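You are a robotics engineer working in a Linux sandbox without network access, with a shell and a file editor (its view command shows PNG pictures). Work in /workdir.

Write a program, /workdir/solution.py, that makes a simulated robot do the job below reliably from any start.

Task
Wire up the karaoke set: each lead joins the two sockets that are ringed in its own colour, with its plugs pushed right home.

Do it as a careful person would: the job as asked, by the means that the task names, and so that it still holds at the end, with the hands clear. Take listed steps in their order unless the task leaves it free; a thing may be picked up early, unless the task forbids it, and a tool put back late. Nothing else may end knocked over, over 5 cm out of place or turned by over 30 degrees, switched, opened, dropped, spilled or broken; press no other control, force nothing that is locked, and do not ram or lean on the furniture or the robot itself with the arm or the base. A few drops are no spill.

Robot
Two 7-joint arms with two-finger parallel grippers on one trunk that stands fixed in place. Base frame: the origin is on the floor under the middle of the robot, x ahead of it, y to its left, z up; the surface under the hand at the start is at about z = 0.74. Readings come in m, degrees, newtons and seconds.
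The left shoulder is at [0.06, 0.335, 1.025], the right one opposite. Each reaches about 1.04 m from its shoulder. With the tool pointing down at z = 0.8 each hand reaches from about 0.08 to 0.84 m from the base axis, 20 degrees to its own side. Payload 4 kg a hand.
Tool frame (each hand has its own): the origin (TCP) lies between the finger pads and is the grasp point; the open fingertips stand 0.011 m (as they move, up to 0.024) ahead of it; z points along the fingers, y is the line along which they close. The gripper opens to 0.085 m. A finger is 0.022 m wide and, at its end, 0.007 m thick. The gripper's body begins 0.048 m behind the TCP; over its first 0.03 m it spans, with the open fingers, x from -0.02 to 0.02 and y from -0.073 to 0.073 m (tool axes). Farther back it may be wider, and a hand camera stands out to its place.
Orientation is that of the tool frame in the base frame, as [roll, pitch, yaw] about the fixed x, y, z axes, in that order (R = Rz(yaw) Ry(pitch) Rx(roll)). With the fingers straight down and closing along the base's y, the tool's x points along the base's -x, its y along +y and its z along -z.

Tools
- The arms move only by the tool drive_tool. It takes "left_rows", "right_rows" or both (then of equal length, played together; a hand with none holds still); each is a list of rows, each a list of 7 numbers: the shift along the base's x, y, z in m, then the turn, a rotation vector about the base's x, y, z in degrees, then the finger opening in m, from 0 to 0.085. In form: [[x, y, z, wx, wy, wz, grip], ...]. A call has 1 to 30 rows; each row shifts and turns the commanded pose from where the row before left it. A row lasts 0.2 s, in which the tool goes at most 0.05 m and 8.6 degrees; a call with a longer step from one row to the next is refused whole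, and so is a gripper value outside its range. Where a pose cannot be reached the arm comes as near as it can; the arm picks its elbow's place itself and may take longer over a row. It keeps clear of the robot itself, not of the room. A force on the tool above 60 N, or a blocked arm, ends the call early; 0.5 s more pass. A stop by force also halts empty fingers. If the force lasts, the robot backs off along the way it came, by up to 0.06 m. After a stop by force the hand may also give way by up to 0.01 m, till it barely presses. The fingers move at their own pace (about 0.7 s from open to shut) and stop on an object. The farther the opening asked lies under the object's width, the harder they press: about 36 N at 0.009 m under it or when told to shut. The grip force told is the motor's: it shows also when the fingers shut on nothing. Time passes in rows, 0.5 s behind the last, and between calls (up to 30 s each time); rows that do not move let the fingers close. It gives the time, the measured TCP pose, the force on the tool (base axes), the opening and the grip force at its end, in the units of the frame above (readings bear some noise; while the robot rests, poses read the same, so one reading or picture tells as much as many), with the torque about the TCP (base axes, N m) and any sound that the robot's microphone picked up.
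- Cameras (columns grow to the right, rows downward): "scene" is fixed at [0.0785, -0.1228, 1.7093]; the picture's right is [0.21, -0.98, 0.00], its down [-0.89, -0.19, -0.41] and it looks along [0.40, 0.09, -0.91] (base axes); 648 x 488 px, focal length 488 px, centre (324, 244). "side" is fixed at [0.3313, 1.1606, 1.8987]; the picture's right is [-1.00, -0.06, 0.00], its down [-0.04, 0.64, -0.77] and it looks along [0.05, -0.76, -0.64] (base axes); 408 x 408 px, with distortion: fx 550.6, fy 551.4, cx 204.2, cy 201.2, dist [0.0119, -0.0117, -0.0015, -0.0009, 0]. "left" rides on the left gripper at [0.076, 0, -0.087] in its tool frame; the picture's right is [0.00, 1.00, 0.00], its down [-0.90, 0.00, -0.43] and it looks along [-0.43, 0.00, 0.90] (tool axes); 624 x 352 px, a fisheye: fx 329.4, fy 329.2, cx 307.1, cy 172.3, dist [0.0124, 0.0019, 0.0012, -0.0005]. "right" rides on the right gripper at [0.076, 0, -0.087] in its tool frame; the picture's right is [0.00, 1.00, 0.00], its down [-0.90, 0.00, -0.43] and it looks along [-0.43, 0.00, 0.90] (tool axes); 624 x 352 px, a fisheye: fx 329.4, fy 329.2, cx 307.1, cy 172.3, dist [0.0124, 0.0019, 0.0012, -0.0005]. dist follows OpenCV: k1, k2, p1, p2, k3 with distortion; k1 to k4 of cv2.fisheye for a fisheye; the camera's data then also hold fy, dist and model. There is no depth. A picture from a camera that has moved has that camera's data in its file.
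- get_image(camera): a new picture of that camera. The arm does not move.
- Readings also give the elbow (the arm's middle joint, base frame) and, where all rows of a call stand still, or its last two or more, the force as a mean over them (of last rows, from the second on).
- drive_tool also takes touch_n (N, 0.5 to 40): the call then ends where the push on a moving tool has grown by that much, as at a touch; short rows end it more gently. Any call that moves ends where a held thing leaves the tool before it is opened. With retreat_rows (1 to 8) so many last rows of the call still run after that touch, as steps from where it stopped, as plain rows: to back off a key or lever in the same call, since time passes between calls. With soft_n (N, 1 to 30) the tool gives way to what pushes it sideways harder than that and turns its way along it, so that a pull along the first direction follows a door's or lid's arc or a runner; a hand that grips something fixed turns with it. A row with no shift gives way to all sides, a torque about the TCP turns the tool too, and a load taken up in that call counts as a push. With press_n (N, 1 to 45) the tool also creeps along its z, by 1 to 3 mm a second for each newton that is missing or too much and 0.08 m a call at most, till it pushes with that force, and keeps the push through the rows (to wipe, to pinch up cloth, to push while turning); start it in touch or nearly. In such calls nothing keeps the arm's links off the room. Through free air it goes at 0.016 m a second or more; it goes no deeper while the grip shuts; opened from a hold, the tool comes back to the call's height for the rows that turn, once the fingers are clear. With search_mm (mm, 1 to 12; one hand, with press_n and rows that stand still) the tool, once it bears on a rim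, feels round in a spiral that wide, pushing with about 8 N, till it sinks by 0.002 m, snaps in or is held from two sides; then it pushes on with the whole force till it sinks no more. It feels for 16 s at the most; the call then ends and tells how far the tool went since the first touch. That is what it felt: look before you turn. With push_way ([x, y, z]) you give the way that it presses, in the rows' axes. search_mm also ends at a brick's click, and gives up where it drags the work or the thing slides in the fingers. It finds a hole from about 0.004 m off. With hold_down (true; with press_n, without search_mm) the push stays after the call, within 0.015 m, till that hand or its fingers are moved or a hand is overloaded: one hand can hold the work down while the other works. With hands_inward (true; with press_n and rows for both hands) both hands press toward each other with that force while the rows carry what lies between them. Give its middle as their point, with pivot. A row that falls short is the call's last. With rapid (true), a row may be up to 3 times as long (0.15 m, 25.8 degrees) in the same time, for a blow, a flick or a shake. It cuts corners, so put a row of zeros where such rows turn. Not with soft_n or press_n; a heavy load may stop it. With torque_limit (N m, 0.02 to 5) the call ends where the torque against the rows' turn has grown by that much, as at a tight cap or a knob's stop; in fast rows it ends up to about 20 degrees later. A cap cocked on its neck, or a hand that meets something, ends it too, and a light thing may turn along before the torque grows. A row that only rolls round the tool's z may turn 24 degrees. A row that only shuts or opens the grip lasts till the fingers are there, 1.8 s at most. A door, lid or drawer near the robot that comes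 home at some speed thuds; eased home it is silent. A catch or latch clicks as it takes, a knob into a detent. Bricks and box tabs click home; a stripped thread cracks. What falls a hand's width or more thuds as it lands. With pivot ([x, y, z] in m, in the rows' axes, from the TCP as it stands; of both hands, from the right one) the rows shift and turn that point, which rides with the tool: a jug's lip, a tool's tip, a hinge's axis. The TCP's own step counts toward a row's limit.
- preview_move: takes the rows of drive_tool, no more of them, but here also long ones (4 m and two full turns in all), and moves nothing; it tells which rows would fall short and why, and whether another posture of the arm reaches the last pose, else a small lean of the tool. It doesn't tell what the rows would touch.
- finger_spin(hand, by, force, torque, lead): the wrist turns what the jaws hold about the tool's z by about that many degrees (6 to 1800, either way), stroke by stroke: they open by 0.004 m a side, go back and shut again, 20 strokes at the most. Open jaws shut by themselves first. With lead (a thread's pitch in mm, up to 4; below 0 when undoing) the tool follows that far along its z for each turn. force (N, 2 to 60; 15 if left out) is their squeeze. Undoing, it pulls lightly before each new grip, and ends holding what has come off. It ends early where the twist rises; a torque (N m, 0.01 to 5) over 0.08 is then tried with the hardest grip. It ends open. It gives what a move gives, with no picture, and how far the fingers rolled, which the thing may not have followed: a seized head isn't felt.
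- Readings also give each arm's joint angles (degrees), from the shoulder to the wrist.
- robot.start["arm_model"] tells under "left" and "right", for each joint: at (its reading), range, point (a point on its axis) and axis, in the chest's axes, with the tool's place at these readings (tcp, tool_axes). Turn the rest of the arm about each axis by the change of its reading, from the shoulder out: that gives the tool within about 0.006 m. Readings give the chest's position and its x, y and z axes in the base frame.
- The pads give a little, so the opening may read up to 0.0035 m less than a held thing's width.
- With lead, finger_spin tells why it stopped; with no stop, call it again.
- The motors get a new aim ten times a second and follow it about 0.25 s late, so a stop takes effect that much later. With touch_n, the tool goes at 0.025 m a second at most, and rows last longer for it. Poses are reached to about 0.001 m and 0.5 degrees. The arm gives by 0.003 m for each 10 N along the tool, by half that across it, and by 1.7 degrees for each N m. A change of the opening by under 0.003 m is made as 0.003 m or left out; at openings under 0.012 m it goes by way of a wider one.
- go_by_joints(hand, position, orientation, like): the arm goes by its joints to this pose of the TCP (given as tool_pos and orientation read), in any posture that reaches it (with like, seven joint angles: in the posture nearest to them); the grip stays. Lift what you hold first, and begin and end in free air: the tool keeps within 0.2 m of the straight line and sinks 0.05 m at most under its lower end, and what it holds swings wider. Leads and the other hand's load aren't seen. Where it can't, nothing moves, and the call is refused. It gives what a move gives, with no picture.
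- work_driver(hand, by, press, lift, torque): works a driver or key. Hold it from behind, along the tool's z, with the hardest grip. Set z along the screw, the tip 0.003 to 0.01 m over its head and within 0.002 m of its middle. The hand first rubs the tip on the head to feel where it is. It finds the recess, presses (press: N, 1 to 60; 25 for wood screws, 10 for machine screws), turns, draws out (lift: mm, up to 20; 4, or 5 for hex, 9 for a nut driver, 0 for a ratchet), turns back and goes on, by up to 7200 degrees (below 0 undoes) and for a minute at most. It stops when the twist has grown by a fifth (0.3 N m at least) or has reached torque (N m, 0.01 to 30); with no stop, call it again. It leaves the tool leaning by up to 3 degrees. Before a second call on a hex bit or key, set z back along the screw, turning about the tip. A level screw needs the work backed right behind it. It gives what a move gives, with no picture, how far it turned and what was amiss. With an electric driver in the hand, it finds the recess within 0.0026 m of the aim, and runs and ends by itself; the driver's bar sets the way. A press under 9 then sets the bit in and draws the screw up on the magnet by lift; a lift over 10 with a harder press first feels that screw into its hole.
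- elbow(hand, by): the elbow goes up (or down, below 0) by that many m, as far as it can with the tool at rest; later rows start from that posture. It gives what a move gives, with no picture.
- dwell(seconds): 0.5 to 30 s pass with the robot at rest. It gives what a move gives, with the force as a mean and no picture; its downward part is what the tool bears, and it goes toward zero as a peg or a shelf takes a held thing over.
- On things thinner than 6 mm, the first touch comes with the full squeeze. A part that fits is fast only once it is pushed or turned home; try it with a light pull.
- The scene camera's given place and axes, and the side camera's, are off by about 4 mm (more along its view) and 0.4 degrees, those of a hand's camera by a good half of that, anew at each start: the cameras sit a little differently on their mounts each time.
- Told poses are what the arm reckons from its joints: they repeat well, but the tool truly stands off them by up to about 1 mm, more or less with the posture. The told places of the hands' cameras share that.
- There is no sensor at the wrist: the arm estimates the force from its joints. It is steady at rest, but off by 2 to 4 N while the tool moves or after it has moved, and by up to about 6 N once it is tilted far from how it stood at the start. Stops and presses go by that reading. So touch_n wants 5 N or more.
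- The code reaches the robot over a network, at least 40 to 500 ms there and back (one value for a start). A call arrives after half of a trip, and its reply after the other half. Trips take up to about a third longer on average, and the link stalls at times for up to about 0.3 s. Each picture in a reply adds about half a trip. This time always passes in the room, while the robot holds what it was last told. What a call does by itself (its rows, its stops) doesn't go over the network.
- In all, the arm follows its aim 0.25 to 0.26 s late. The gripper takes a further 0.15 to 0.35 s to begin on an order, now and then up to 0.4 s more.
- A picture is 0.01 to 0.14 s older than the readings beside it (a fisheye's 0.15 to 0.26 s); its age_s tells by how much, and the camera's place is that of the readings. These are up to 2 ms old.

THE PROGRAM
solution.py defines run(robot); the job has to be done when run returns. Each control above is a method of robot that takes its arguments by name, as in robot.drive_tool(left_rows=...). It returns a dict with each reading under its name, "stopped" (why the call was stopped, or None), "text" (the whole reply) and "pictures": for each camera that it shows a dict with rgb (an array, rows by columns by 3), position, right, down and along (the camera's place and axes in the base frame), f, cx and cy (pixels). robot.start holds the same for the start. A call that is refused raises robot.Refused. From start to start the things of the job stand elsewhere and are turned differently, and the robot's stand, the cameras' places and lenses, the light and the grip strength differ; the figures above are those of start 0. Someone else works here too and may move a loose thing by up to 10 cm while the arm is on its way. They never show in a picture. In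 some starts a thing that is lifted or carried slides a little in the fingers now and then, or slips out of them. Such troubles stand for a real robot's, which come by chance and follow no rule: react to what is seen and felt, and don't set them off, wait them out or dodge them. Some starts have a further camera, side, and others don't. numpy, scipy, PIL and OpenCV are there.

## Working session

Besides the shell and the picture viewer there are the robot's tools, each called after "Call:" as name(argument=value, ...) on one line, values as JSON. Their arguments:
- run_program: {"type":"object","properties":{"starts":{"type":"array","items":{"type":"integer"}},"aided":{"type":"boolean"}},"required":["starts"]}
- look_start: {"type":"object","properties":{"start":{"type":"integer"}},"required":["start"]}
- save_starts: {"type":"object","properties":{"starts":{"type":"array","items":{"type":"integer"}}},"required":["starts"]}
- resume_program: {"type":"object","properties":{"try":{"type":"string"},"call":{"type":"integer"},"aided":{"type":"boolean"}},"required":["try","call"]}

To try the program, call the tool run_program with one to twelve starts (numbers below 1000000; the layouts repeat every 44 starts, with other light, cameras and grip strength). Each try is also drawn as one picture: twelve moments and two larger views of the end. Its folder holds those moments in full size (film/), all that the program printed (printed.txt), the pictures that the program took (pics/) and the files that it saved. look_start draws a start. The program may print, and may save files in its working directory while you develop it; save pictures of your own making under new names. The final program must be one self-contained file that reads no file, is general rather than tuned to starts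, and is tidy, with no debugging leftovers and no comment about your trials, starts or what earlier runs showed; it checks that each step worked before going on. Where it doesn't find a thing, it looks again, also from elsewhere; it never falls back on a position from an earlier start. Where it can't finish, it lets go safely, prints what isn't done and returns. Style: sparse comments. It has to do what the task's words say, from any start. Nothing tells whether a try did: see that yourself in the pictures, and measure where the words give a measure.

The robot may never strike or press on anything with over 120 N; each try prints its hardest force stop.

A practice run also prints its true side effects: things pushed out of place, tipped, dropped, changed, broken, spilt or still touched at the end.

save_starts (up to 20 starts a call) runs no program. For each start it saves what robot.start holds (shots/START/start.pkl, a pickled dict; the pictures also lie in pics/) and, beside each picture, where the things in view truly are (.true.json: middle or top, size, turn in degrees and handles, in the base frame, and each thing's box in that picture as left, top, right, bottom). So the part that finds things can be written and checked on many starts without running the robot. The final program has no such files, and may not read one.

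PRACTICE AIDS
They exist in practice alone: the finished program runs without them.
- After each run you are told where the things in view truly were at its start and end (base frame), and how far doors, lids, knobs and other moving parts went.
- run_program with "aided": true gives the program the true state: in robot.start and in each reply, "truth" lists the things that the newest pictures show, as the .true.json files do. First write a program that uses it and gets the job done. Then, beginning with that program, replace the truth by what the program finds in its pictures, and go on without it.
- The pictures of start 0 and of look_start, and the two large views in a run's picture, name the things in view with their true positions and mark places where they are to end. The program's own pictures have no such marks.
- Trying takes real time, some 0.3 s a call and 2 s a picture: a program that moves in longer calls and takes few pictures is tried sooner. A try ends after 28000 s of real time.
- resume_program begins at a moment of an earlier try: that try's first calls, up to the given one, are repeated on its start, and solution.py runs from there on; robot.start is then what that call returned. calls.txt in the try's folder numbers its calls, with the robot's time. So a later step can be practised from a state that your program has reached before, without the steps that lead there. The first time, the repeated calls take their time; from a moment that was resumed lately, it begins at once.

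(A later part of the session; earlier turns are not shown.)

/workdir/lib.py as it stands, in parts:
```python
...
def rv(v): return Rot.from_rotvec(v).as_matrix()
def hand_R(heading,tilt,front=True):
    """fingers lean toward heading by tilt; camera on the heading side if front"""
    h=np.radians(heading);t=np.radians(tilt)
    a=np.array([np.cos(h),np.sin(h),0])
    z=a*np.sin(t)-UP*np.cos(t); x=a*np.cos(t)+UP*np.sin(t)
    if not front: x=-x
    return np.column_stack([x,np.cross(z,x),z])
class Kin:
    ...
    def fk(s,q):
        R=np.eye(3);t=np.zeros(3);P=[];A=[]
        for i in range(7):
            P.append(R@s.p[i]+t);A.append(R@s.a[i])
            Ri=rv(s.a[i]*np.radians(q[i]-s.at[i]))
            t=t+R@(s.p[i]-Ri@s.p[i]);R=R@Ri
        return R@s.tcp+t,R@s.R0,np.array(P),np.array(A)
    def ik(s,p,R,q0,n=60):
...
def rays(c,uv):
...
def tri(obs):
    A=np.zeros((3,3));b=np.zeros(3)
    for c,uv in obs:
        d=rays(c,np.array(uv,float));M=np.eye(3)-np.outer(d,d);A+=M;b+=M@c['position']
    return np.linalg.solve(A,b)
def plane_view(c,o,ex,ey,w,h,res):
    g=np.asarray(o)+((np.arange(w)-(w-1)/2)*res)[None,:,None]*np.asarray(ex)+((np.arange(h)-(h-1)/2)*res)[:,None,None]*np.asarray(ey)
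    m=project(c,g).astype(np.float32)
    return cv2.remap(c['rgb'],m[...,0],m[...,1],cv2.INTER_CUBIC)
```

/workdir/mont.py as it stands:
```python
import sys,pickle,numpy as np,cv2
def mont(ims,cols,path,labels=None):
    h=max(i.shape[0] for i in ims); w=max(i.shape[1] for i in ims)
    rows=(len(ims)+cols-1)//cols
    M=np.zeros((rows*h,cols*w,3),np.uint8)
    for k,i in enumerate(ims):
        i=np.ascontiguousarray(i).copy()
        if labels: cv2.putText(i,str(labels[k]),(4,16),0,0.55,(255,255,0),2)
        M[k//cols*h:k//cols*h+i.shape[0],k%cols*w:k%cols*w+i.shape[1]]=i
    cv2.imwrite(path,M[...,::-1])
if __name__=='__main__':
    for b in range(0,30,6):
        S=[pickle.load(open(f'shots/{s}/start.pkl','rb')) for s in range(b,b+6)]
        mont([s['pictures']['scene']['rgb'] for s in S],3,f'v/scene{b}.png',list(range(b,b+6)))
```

Call:
run_program(starts=[0], aided=true)

```text
start 0: the program ran to its end; ended at 53 s after 38 calls; force stops 0; side effects: none; picture: runs/003_start0/film.png
truly, at the start (base frame, m): yellow lead middle [0.471, 0.194, 0.743]; yellow plug middle [0.439, 0.057, 0.746], turned -2.0 degrees; yellow plug middle [0.494, 0.055, 0.746], turned -2.0 degrees; white lead middle [0.395, 0.034, 0.743]; white plug middle [0.367, -0.1, 0.746], turned -7.0 degrees; white plug middle [0.422, -0.107, 0.746], turned -7.0 degrees; red lead middle [0.442, -0.349, 0.743]; red plug middle [0.363, -0.234, 0.746], turned 23.0 degrees; red plug middle [0.413, -0.212, 0.746], turned 23.0 degrees; blue lead middle [0.56, -0.408, 0.743]; blue plug middle [0.515, -0.264, 0.747], turned 7.0 degrees; blue plug middle [0.57, -0.258, 0.747], turned 7.0 degrees; powered speaker middle [0.685, -0.245, 0.865], turned -90.0 degrees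; small screen middle [0.685, 0.14, 0.853], turned -90.0 degrees; desk microphone middle [0.685, -0.388, 0.876], turned -90.0 degrees; disc player middle [0.685, -0.05, 0.777], turned -90.0 degrees
truly, at the end (base frame, m): yellow lead middle [0.471, 0.194, 0.743]; yellow plug middle [0.439, 0.057, 0.746], turned -2.0 degrees; yellow plug middle [0.494, 0.055, 0.746], turned -2.0 degrees; white lead middle [0.395, 0.034, 0.743]; white plug middle [0.367, -0.1, 0.746], turned -7.0 degrees; white plug middle [0.422, -0.107, 0.746], turned -7.0 degrees; red lead middle [0.442, -0.349, 0.743]; red plug middle [0.363, -0.234, 0.746], turned 23.0 degrees; red plug middle [0.413, -0.212, 0.746], turned 23.0 degrees; blue lead middle [0.56, -0.408, 0.743]; blue plug middle [0.515, -0.264, 0.747], turned 7.0 degrees; blue plug middle [0.57, -0.258, 0.747], turned 7.0 degrees; disc player middle [0.685, -0.05, 0.777], turned -90.0 degrees; powered speaker middle [0.685, -0.245, 0.865], turned -90.0 degrees; small screen middle [0.685, 0.14, 0.853], turned -90.0 degrees; desk microphone middle [0.685, -0.388, 0.876], turned -90.0 degrees
the right upper arm leant on something, up to 82 N', 'hardest press of base, trunk or arm so far', 'right hand out of reach, approached as far as the arm can'] []
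mv r t 47.5 [0.4942, -0.2793, 0.8641] [179.1, -40.9, 13.4] F [1.4, 0.1, -0.6] g 0.0853 0.1 q [158.8, -26.8, 157.3, 145.1, 1.4, -29.7, 16.0] stop None ["left joints allow a turn about the tool's z of", "right joints allow a turn about the tool's z of", 'left hand out of reach, approached as far as the arm can', 'the right upper arm leant on something, up to 31 N', 'stops so far', 'stopped in row 8 (right hand)', 'the right upper arm leant on something, up to 30 N', 'stopped in row 2 (right hand)', 'the right upper arm leant on something, up to 32 N', 'the right upper arm leant on something, up to 82 N', 'hardest press of base, trunk or arm so far', 'right hand out of reach, approached as far as the arm can'] []
mv r t 49.3 [0.5495, -0.2494, 0.7998] [-179.9, -44.7, -0.4] F [0.0, -1.7, -0.2] g 0.0853 0.1 q [172.2, -46.9, 153.2, 138.5, -27.2, -53.2, 23.0] stop None ["left joints allow a turn about the tool's z of", "right joints allow a turn about the tool's z of", 'left hand out of reach, approached as far as the arm can', 'the right upper arm leant on something, up to 31 N', 'stops so far', 'stopped in row 8 (right hand)', 'the right upper arm leant on something, up to 30 N', 'stopped in row 2 (right hand)', 'the right upper arm leant on something, up to 32 N', 'the right upper arm leant on something, up to 82 N', 'hardest press of base, trunk or arm so far', 'right hand out of reach, approached as far as the arm can'] []
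mv r t 52.4 [0.5223, -0.092, 0.8092] [-179.6, -45.0, -0.2] F [0.3, -1.2, -0.9] g 0.0853 0.2 q [175.2, -87.2, 94.9, 129.1, -50.7, -108.9, 60.5] stop None ["left joints allow a turn about the tool's z of", "right joints allow a turn about the tool's z of", 'left hand out of reach, approached as far as the arm can', 'the right upper arm leant on something, up to 31 N', 'stops so far', 'stopped in row 8 (right hand)', 'the right upper arm leant on something, up to 30 N', 'stopped in row 2 (right hand)', 'the right upper arm leant on something, up to 32 N', 'the right upper arm leant on something, up to 82 N', 'hardest press of base, trunk or arm so far', 'right hand out of reach, approached as far as the arm can'] []
right hand would fall short: row 1 (row 1: joint 1 at its end (1 is at the shoulder); short by 0.199 m and 0.0 degrees; another posture of the arm reaches the last pose)
```

```bash
cd /workdir; ls runs/003_start0 runs/003_start0/pics | head -30; sed -E 's/\[("left j|'"'"'left j).*//' runs/003_start0/printed.txt | cut -c1-330; cat runs/003_start0/calls.txt | cut -c1-150 | head -8
```

```text
runs/003_start0:
calls.txt
film
film.png
log.pkl
pics
printed.txt
solution.py

runs/003_start0/pics:
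000_left.json
000_left.png
000_right.json
000_right.png
000_scene.json
000_scene.png
000_side.json
000_side.png
007_left.json
007_left.png
009_left.json
009_left.png
011_left.json
011_left.png
015_left.json
015_left.png
018_left.json
018_left.png
020_left.json
020_left.png
roll l t 3.2 [0.4394, 0.1341, 1.0786] [179.8, -0.2, 0.2] F [0.6, -1.8, 0.4] g 0.0853 0.1 q [76.0, 31.0, 82.5, 83.6, -30.9, 91.5, 4.2] stop None 
clock: 3.2
left_tool_pos: [0.4394, 0.1341, 1.0786]
left_orientation: [179.8, -0.2, 0.2]
left_ft_force: [0.6, -1.8, 0.4]
left_wrist_torque: [0.27, 0.21, 0.12]
left_grip_width: 0.0853
left_grip_force: 0.1
left_joint angles: [76.0, 31.0, 82.5, 83.6, -30.9, 91.5, 4.2]
left_elbow: [0.124, 0.1171, 1.3821]
right_tool_pos: [0.4425, -0.3156, 1.1139]
right_orientation: [-180.0, 0.1, 180.0]
right_ft_force: [0.2, 0.2, -0.3]
right_wrist_torque: [-0.05, 0.01, 0.07]
right_grip_width: 0.0853
right_grip_force: 0.0
right_joint angles: [123.9, -27.1, 91.9, 85.3, 27.2, 93.2, 150.0]
right_elbow: [0.174, -0.478, 1.402]
left joints allow a turn about the tool's z of: [190.0, -200.0]
chest position: [0.0001, 0.0001, 1.0247]
chest axes: [[1.0, 0.0, 0.0], [0.0, 1.0, 0.0], [0.0, 0.0, 1.0]]
roll r t 6.9 [0.4423, -0.3156, 1.1141] [-179.8, 0.0, 0.1] F [1.1, 0.1, -0.2] g 0.0853 0.0 q [143.9, -11.1, 136.6, 84.8, 7.4, 87.1, -7.0] stop None 
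mv r t 8.3 [0.4503, -0.2996, 0.9996] [179.7, 0.0, -0.2] F [0.3, 0.3, 0.6] g 0.0853 0.1 q [149.1, -17.0, 138.2, 100.2, 12.5, 67.6, -14.7] stop None 
mv l t 11.9 [0.4507, 0.05, 0.9496] [-179.9, -45.0, -89.7] F [0.6, -0.6, 0.7] g 0.0853 0.0 q [26.2, 26.9, 23.8, 113.0, -68.0, 62.4, 130.1] stop None 
mv l t 14.0 [0.4389, 0.0706, 0.8199] [-180.0, -45.0, -90.2] F [0.5, -1.0, -0.3] g 0.0853 0.1 q [19.7, 43.1, 19.4, 120.0, -82.7, 58.6, 156.9] stop None 
mv l t 16.0 [0.4401, 0.0693, 0.7796] [180.0, -44.9, -90.0] F [0.0, -1.4, 0.7] g 0.0343 0.1 q [18.7, 49.1, 17.5, 119.8, -88.0, 57.5, 163.3] stop None 
mv l t 18.1 [0.4501, 0.0706, 0.901] [-179.9, -44.8, -90.0] F [0.4, -1.6, -0.2] g 0.0347 0.1 q [21.6, 32.4, 21.9, 116.0, -71.7, 61.1, 140.3] stop None 
mv l t 21.4 [0.5006, 0.0703, 0.8493] [179.7, -45.4, 0.1] F [-0.7, -1.0, 0.6] g 0.0853 0.1 q [87.2, 47.4, 55.1, 128.2, -169.4, 11.7, 115.1] stop None 
mv l t 23.4 [0.5155, 0.0153, 0.8263] [-179.9, -60.7, -0.3] F [-1.3, -1.0, -0.7] g 0.0853 0.2 q [101.8, 74.4, 66.1, 123.6, -171.6, 16.3, 91.1] stop None 
mv l t 25.2 [0.5506, -0.05, 0.8002] [180.0, -44.9, 0.1] F [-0.8, -1.2, -0.5] g 0.0853 0.1 q [82.6, 58.0, 45.5, 103.6, -157.1, -4.1, 94.8] stop None 
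mv l t 27.1 [0.4991, 0.0006, 0.8495] [179.5, -44.8, 0.5] F [-1.3, -1.6, 0.5] g 0.0129 0.1 q [90.9, 49.3, 52.8, 117.6, -153.6, -0.4, 93.9] stop None 
mv r t 30.7 [0.4601, -0.2736, 0.9243] [-170.7, -22.3, 42.9] F [2.1, -1.2, -1.0] g 0.0853 0.1 q [124.7, -26.9, 122.4, 117.7, 0.1, 37.9, 47.3] stop stopped in row 8 (right hand): the arm was blocked (upper arm on something outside); the commanded pose is now the measured one 
mv r t 33.1 [0.4599, -0.2696, 0.9222] [-170.3, -23.7, 44.5] F [1.1, -1.2, -0.8] g 0.0853 0.2 q [125.3, -27.1, 124.1, 118.1, -3.1, 37.2, 52.6] stop stopped in row 2 (right hand): the arm was blocked (upper arm on something outside); the commanded pose is now the measured one 
mv r t 35.7 [0.4632, -0.2696, 0.9192] [-171.2, -24.9, 47.6] F [0.0, -1.0, -0.7] g 0.0853 0.0 q [124.6, -28.7, 123.2, 118.1, -2.0, 36.5, 55.1] stop stopped in row 2 (right hand): the arm was blocked (upper arm on something outside); the commanded pose is now the measured one 
mv r t 37.6 [0.4684, -0.2718, 0.9177] [-173.9, -25.3, 51.3] F [2.1, -1.3, -0.4] g 0.0853 0.0 q [126.4, -27.8, 125.7, 118.0, -3.5, 35.5, 60.0] stop stopped in row 2 (right hand): the arm was blocked (upper arm on something outside); the commanded pose is now the measured one 
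mv r t 40.0 [0.4699, -0.2714, 0.9145] [-174.5, -26.1, 53.9] F [0.5, -1.1, 0.2] g 0.0853 0.0 q [127.4, -28.1, 127.7, 117.9, -5.8, 35.3, 65.1] stop stopped in row 2 (right hand): the arm was blocked (upper arm on something outside); the commanded pose is now the measured one 
mv l t 43.2 [0.4996, 0.1498, 0.9495] [-179.9, -30.1, -60.2] F [-0.3, -0.8, -0.2] g 0.0129 0.0 q [37.0, 20.2, 38.9, 114.6, -56.3, 47.2, 97.7] stop None 
mv r t 45.8 [0.4936, -0.2779, 0.8646] [179.1, -40.4, 13.6] F [0.7, -1.6, 0.3] g 0.0853 0.1 q [151.8, -28.3, 147.1, 145.0, -9.5, -29.4, 27.1] stop None 
mv r t 47.5 [0.4942, -0.2793, 0.8641] [179.1, -40.9, 13.4] F [1.4, 0.1, -0.6] g 0.0853 0.1 q [158.8, -26.8, 157.3, 145.1, 1.4, -29.7, 16.0] stop None 
mv r t 49.3 [0.5495, -0.2494, 0.7998] [-179.9, -44.7, -0.4] F [0.0, -1.7, -0.2] g 0.0853 0.1 q [172.2, -46.9, 153.2, 138.5, -27.2, -53.2, 23.0] stop None 
mv r t 52.4 [0.5223, -0.092, 0.8092] [-179.6, -45.0, -0.2] F [0.3, -1.2, -0.9] g 0.0853 0.2 q [175.2, -87.2, 94.9, 129.1, -50.7, -108.9, 60.5] stop None 
right hand would fall short: row 1 (row 1: joint 1 at its end (1 is at the shoulder); short by 0.199 m and 0.0 degrees; another posture of the arm reaches the last pose)
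1 3.2 s drive_tool
2 6.9 s drive_tool
3 8.3 s drive_tool
4 11.9 s drive_tool
5 12.3 s get_image
6 14.0 s drive_tool
7 14.3 s get_image
8 16.0 s drive_tool
```

View /workdir/runs/003_start0/film.png

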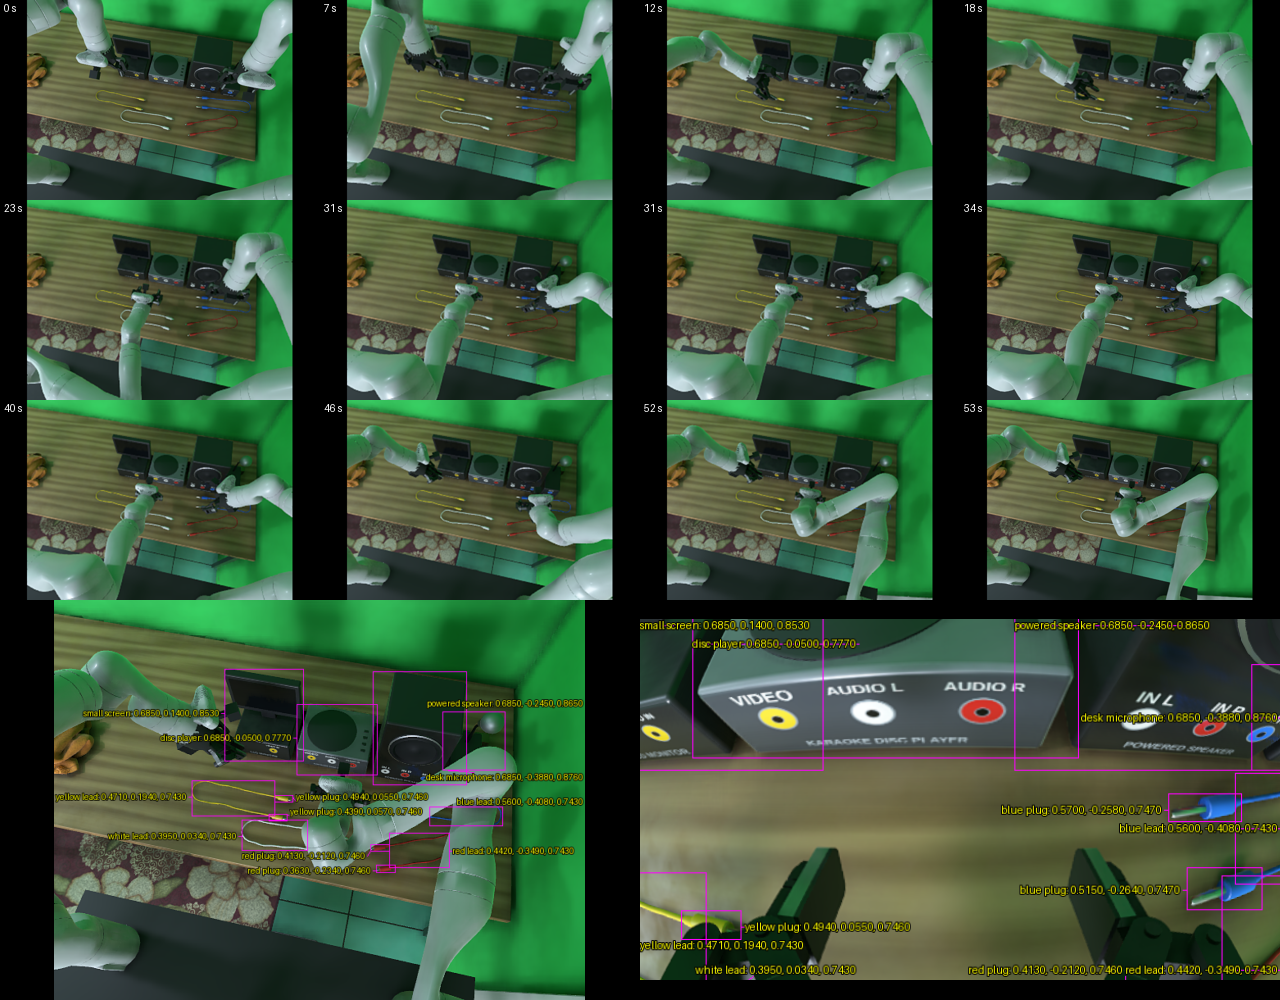

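```bash
cd /workdir; python3 - <<'E'
from lib import *
from mont import mont
L=pickle.load(open('runs/003_start0/log.pkl','rb'))
D={l[0]:l[2] for l in L}
ks=['l1','l2','l4','l5','l6','r5']
mont([D[k]['rgb'] for k in ks],3,'v/a.png',ks)
E
```

```text
(no output)
```

View /workdir/v/a.png

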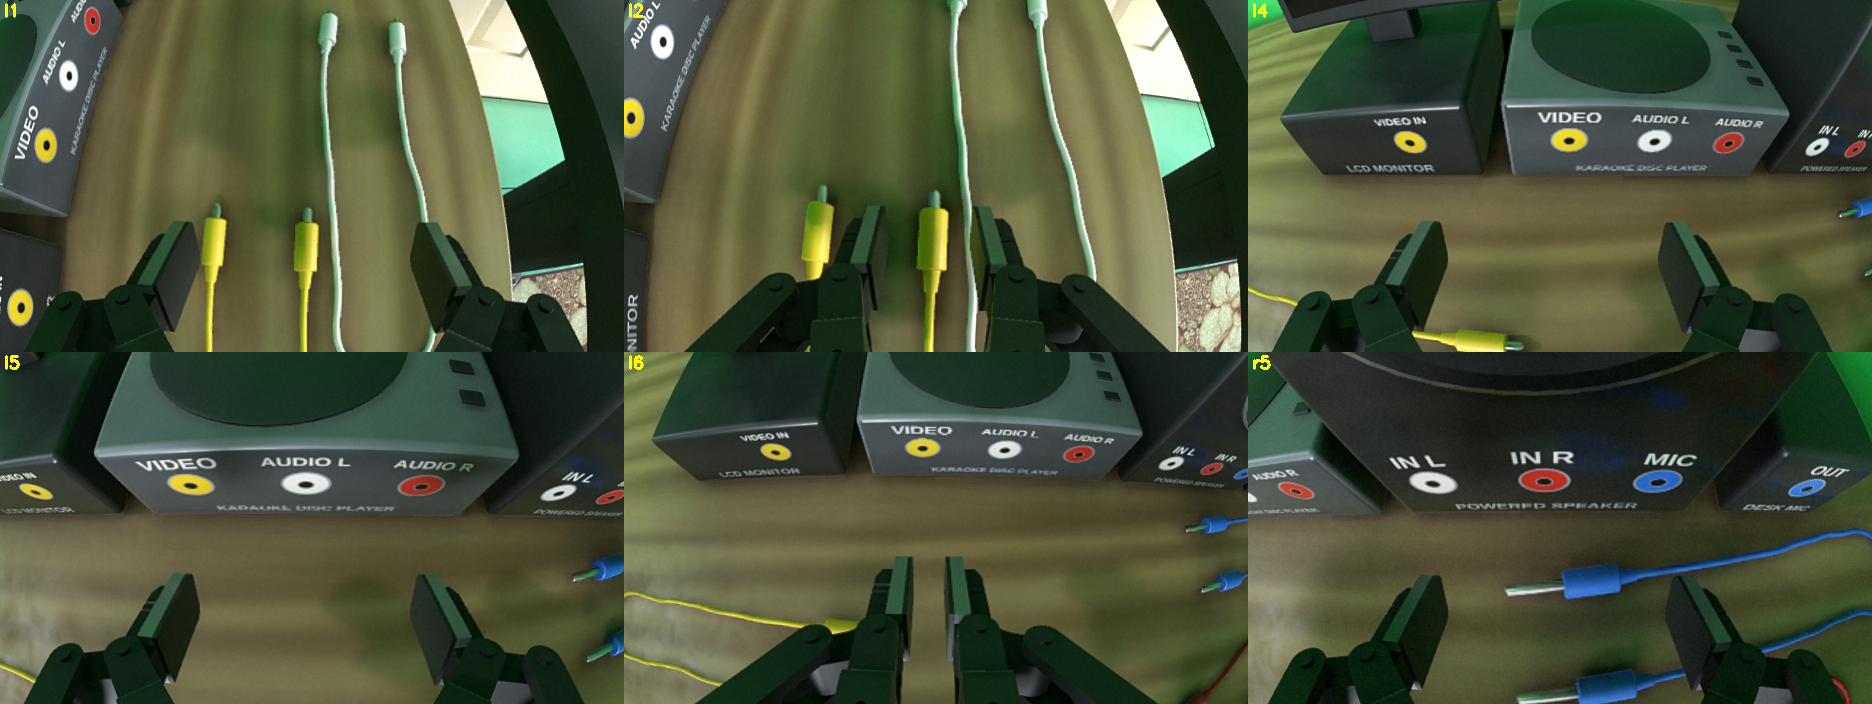

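```bash
cd /workdir; python3 - <<'E'
from lib import *
from mont import mont
np.set_printoptions(precision=4,suppress=True,linewidth=160)
L=pickle.load(open('runs/003_start0/log.pkl','rb'))
D={l[0]:l[2] for l in L}
def grid(im,step):
    im=im.copy();h,w=im.shape[:2]
    for x in range(w//2%step,w,step): im[:6,x]=255;im[-6:,x]=255
    for y in range(h//2%step,h,step): im[y,:6]=255;im[y,-6:]=255
    im[h//2,w//2]=(255,0,255)
    return im
ims=[grid(plane_view(D['l5'],(0.61,-0.05,0.78),(0,-1,0),(0,0,-1),801,341,0.00025),40),
grid(plane_view(D['r5'],(0.61,-0.245,0.78),(0,-1,0),(0,0,-1),801,341,0.00025),40),
grid(plane_view(D['l2'],(0.439,0.057,0.7465),(0,-1,0),(-1,0,0),801,341,0.000125),80),
grid(plane_view(D['r5'],(0.57,-0.258,0.7475),(0,-1,0),(-1,0,0),801,341,0.000125),80)]
mont(ims,2,'v/a.png')
o=np.array([1248,352])
print('video',tri([(D['l4'],(1569-1248,140)),(D['l5'],(190,485-352)),(D['l6'],(922-624,448-352))]))
print('L',tri([(D['l4'],(1654-1248,141)),(D['l5'],(305,484-352)),(D['l6'],(1004-624,450-352))]))
print('R',tri([(D['l4'],(1728-1248,143)),(D['l5'],(421,486-352)),(D['l6'],(1079-624,454-352))]))
print('mon',tri([(D['l4'],(1409-1248,143)),(D['l5'],(36,492-352)),(D['l6'],(775-624,452-352))]))
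print('inL',tri([(D['l4'],(1817-1248,147)),(D['l5'],(558,493-352)),(D['r5'],(1433-1248,483-352))]))
for uv in((1806-1248,488-352),(1657-1248,482-352),(1544-1248,481-352)):
    c=D['r5'];r=rays(c,np.array(uv,float));print(c['position']+r*(0.61-c['position'][0])/r[0])
print(L[3][4])
E
```

```text
video [0.6104 0.0057 0.7799]
L [ 0.6104 -0.0491  0.7796]
R [ 0.6105 -0.1044  0.7793]
mon [0.6115 0.1115 0.7784]
inL [ 0.6098 -0.1916  0.7798]
[ 0.61   -0.3921  0.7795]
[ 0.61   -0.2983  0.779 ]
[ 0.61   -0.2449  0.7791]
[{'name': 'yellow lead', 'centre': [0.471, 0.194, 0.743], 'corners': [[0.454, 0.292, 0.742], [0.44, 0.079, 0.746], [0.494, 0.077, 0.746], [0.495, 0.289, 0.742]], 'top_z': 0.746}, {'name': 'yellow plug', 'centre': [0.439, 0.057, 0.746], 'size': [0.013, 0.013, 0.048], 'yaw': -2.0, 'tilt': 90, 'foot_top_z': [0.74, 0.753]}, {'name': 'yellow plug', 'centre': [0.494, 0.055, 0.746], 'size': [0.013, 0.013, 0.048], 'yaw': -2.0, 'tilt': 90, 'foot_top_z': [0.74, 0.753]}, {'name': 'white lead', 'centre': [0.395, 0.034, 0.743], 'corners': [[0.413, 0.127, 0.742], [0.373, 0.131, 0.742], [0.37, -0.079, 0.746], [0.424, -0.085, 0.746]], 'top_z': 0.746}, {'name': 'white plug', 'centre': [0.367, -0.1, 0.746], 'size': [0.013, 0.013, 0.048], 'yaw': -7.0, 'tilt': 90, 'foot_top_z': [0.74, 0.753]}, {'name': 'white plug', 'centre': [0.422, -0.107, 0.746], 'size': [0.013, 0.013, 0.048], 'yaw': -7.0, 'tilt': 90, 'foot_top_z': [0.74, 0.753]}, {'name': 'red lead', 'centre': [0.442, -0.349, 0.743], 'corners': [[0.422, -0.232, 0.746], [0.371, -0.254, 0.746], [0.457, -0.443, 0.742], [0.499, -0.425, 0.742]], 'top_z': 0.746}, {'name': 'red plug', 'centre': [0.363, -0.234, 0.746], 'size': [0.013, 0.013, 0.048], 'yaw': 23.0, 'tilt': 90, 'foot_top_z': [0.74, 0.753]}, {'name': 'red plug', 'centre': [0.413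, -0.212, 0.746], 'size': [0.013, 0.013, 0.048], 'yaw': 23.0, 'tilt': 90, 'foot_top_z': [0.74, 0.753]}, {'name': 'blue lead', 'centre': [0.56, -0.408, 0.743], 'corners': [[0.574, -0.29, 0.747], [0.519, -0.296, 0.747], [0.544, -0.501, 0.742], [0.59, -0.5, 0.742]], 'top_z': 0.747}, {'name': 'blue plug', 'centre': [0.515, -0.264, 0.747], 'size': [0.015, 0.015, 0.068], 'yaw': 7.0, 'tilt': 90, 'foot_top_z': [0.74, 0.755]}, {'name': 'blue plug', 'centre': [0.57, -0.258, 0.747], 'size': [0.015, 0.015, 0.068], 'yaw': 7.0, 'tilt': 90, 'foot_top_z': [0.74, 0.755]}, {'name': 'small screen', 'centre': [0.685, 0.14, 0.853], 'size': [0.185, 0.15, 0.225], 'yaw': -90.0, 'tilt': 0, 'foot_top_z': [0.74, 0.965]}, {'name': 'disc player', 'centre': [0.685, -0.05, 0.777], 'size': [0.19, 0.15, 0.074], 'yaw': -90.0, 'tilt': 0, 'foot_top_z': [0.74, 0.814]}, {'name': 'powered speaker', 'centre': [0.685, -0.245, 0.865], 'size': [0.165, 0.15, 0.25], 'yaw': -90.0, 'tilt': 0, 'foot_top_z': [0.74, 0.99]}, {'name': 'desk microphone', 'centre': [0.685, -0.388, 0.876], 'size': [0.08, 0.15, 0.273], 'yaw': -90.0, 'tilt': 0, 'foot_top_z': [0.74, 1.013]}]
```

View /workdir/v/a.png

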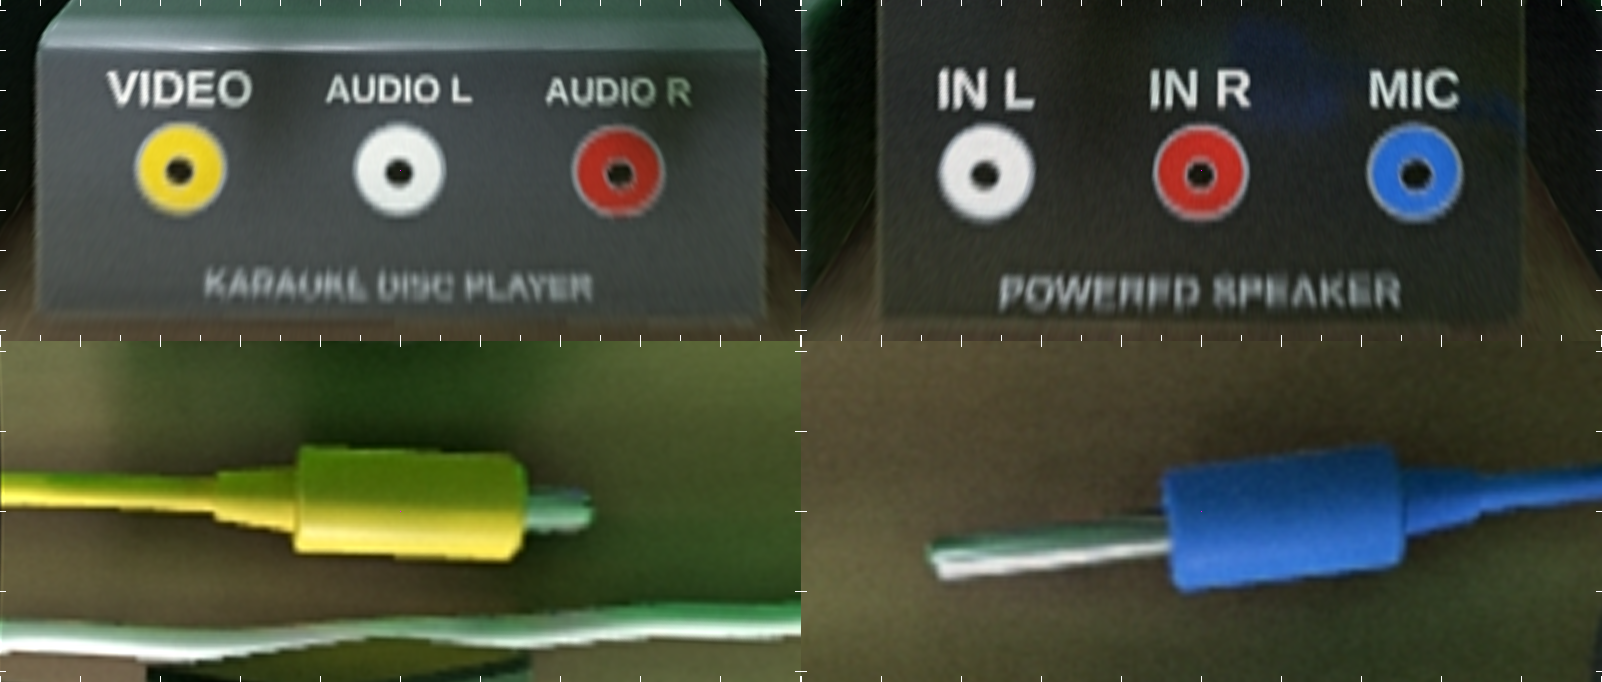

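```bash
cd /workdir; python3 - <<'E'
from lib import *
np.set_printoptions(precision=4,suppress=True,linewidth=160)
d=pickle.load(open('shots/0/start.pkl','rb'))
for h in('left','right'):
    K=Kin(d['arm_model'][h],np.array(d['chest position']))
    p,R,P,A=K.fk(np.zeros(7));print(h,p,R.round(3).tolist());print(np.c_[P,A])
K=Kin(d['arm_model']['left'],np.array(d['chest position']))
def path(K,q,p,R):
    p0,R0,_,_=K.fk(q);w=Rot.from_matrix(R@R0.T).as_rotvec()
    for t in np.linspace(0,1,40)[1:]:
        q,e=K.ik(p0+(p-p0)*t,rv(w*t)@R0,q)
    return q.round(1)
print(path(K,[76.0,31.0,82.5,83.6,-30.9,91.5,4.2],np.array([.45,.05,.95]),hand_R(-90,45)),'real 26.2, 26.9, 23.8, 113.0, -68.0, 62.4, 130.1')
print(path(K,[26.2,26.9,23.8,113.0,-68.0,62.4,130.1],np.array([.44,.07,.82]),hand_R(-90,45)),'real 19.7, 43.1, 19.4, 120.0, -82.7, 58.6, 156.9')
print(path(K,[21.6,32.4,21.9,116.0,-71.7,61.1,140.3],np.array([.5,.07,.85]),hand_R(0,45)),'real 87.2, 47.4, 55.1, 128.2, -169.4, 11.7, 115.1')
K=Kin(d['arm_model']['right'],np.array(d['chest position']))
for q in([124.7,-26.9,122.4,117.7,0.1,37.9,47.3],[127.4,-28.1,127.7,117.9,-5.8,35.3,65.1]):
    p,R,P,A=K.fk(q);print(p,P[3],A[3],P[5])
for s in range(30):
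    d=pickle.load(open(f'shots/{s}/start.pkl','rb'));print(s,d['right_elbow'][1],[round(x) for x in d['right_joint angles']],[round(x) for x in d['left_joint angles']],np.array(d['arm_model']['right']['axis'][0]))
E
```

```text
left [0.06   0.3289 2.0693] [[-1.0, -0.0, -0.0], [0.0, -1.0, 0.0], [-0.0, 0.0, 1.0]]
[[ 0.0601  0.3301  0.8963  0.      0.     -1.    ]
 [ 0.0601  0.3355  1.0247  0.      1.      0.    ]
 [ 0.0601  0.3419  1.2351 -0.0001  0.      1.    ]
 [ 0.0601  0.3354  1.4454  0.      1.     -0.    ]
 [ 0.06    0.3291  1.6538 -0.0001  0.0001  1.    ]
 [ 0.06    0.329   1.7597 -0.0001  1.     -0.0001]
 [ 0.06    0.3289  1.9272 -0.      0.0001  1.    ]]
right [ 0.0602 -0.3285  2.0693] [[-1.0, 0.0, -0.0], [-0.0, -1.0, -0.0], [-0.0, -0.0, 1.0]]
[[ 0.0601 -0.3299  0.8963  0.      0.      1.    ]
 [ 0.0601 -0.3353  1.0247 -0.0001  1.      0.    ]
 [ 0.0601 -0.3416  1.2351  0.     -0.     -1.    ]
 [ 0.0601 -0.3353  1.4455  0.      1.     -0.    ]
 [ 0.0602 -0.3289  1.6539 -0.0001 -0.     -1.    ]
 [ 0.0601 -0.3287  1.7598  0.      1.     -0.0001]
 [ 0.0601 -0.3285  1.9273  0.      0.     -1.    ]]
[ 40.2  30.9  44.5 113.3 -73.1  72.9 133.7] real 26.2, 26.9, 23.8, 113.0, -68.0, 62.4, 130.1
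[ 20.1  43.2  19.7 120.  -83.   58.7 156.7] real 19.7, 43.1, 19.4, 120.0, -82.7, 58.6, 156.9
[  86.4   46.2   53.6  127.8 -175.    10.6  121.5] real 87.2, 47.4, 55.1, 128.2, -169.4, 11.7, 115.1
[ 0.4605 -0.2731  0.9247] [ 0.1782 -0.4738  1.4024] [0.0119 0.9241 0.382 ] [ 0.4096 -0.389   1.2071]
[ 0.4703 -0.2715  0.9144] [ 0.1902 -0.4743  1.3983] [0.0619 0.9259 0.3727] [ 0.4142 -0.3988  1.1909]
0 -0.478 [124, -27, 92, 85, 27, 93, 150] [2, 20, -37, 81, 12, 83, 142] [0. 0. 1.]
1 -0.4191 [-44, 17, -78, 89, 17, 88, 146] [-17, 24, -61, 86, 21, 82, 135] [0. 0. 1.]
2 -0.4131 [-31, 21, -73, 85, 20, 88, 139] [13, 22, -26, 80, 10, 80, 141] [0. 0. 1.]
3 -0.42 [-26, 27, -55, 89, 23, 76, 148] [13, 20, -25, 74, 8, 88, 144] [0. 0. 1.]
4 -0.2509 [34, 21, 60, 86, -18, 83, -154] [-1, 20, -41, 75, 13, 90, 141] [0. 0. 1.]
5 -0.3971 [-26, 19, -45, 89, 14, 77, 160] [-10, 30, -47, 77, 21, 83, 145] [0. 0. 1.]
6 -0.369 [-32, 9, -55, 90, 7, 85, 157] [10, 19, -27, 82, 9, 81, 144] [0. 0. 1.]
7 -0.3871 [-15, 28, -48, 80, 20, 82, 147] [1, 33, -38, 75, 20, 78, 142] [0. 0. 1.]
8 -0.442 [-37, 25, -68, 81, 24, 89, 150] [6, 17, -28, 79, 8, 86, 146] [0. 0. 1.]
9 -0.399 [-20, 26, -51, 80, 20, 83, 150] [-7, 18, -44, 83, 13, 84, 143] [0. 0. 1.]
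10 -0.429 [-36, 23, -59, 91, 20, 78, 155] [17, 22, -21, 77, 8, 83, 142] [0. 0. 1.]
11 -0.409 [-28, 22, -53, 84, 18, 82, 155] [1, 31, -34, 76, 18, 78, 145] [0. 0. 1.]
12 -0.414 [-29, 23, -56, 82, 19, 86, 154] [11, 20, -27, 73, 9, 89, 143] [0. 0. 1.]
13 -0.202 [45, 26, 68, 95, -25, 76, -153] [11, 23, -29, 82, 11, 78, 139] [0. 0. 1.]
14 -0.528 [121, -35, 82, 92, 35, 92, 141] [24, 20, -26, 85, 9, 78, 128] [0. 0. 1.]
15 -0.4179 [-22, 32, -62, 79, 28, 86, 141] [-3, 22, -45, 81, 15, 84, 138] [0. 0. 1.]
16 -0.2568 [29, 22, 56, 88, -19, 80, -152] [20, 35, -20, 48, 11, 99, 145] [0. 0. 1.]
17 -0.379 [-20, 18, -56, 85, 14, 86, 144] [3, 22, -38, 81, 14, 81, 139] [0. 0. 1.]
18 -0.1991 [60, 21, 84, 93, -21, 85, -155] [12, 20, -26, 76, 9, 86, 143] [0. 0. 1.]
19 -0.487 [-49, 29, -82, 86, 28, 90, 148] [12, 35, -28, 68, 16, 80, 142] [0. 0. 1.]
20 -0.412 [-32, 20, -53, 89, 16, 78, 158] [-15, 31, -51, 83, 24, 77, 143] [0. 0. 1.]
21 -0.5049 [-48, 34, -86, 89, 33, 88, 142] [13, 28, -39, 63, 17, 94, 133] [0. 0. 1.]
22 -0.2109 [61, 19, 84, 91, -19, 87, -156] [20, 22, -20, 70, 7, 90, 142] [0. 0. 1.]
23 -0.4111 [-27, 23, -51, 90, 18, 76, 154] [-15, 15, -49, 81, 12, 88, 147] [0. 0. 1.]
24 -0.432 [-43, 20, -65, 84, 18, 88, 158] [6, 18, -30, 81, 9, 83, 144] [0. 0. 1.]
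25 -0.4028 [-22, 26, -49, 89, 20, 75, 150] [8, 20, -30, 79, 10, 84, 142] [0. 0. 1.]
26 -0.3921 [-36, 14, -66, 89, 12, 86, 150] [-14, 31, -51, 80, 24, 80, 143] [0. 0. 1.]
27 -0.4071 [-25, 24, -53, 82, 19, 84, 152] [-7, 27, -38, 80, 17, 78, 149] [0. 0. 1.]
28 -0.4129 [-28, 23, -50, 94, 18, 72, 155] [1, 30, -34, 76, 17, 79, 146] [0. 0. 1.]
29 -0.3601 [-11, 16, -46, 83, 12, 86, 145] [10, 21, -30, 76, 10, 86, 142] [0. 0. 1.]
```

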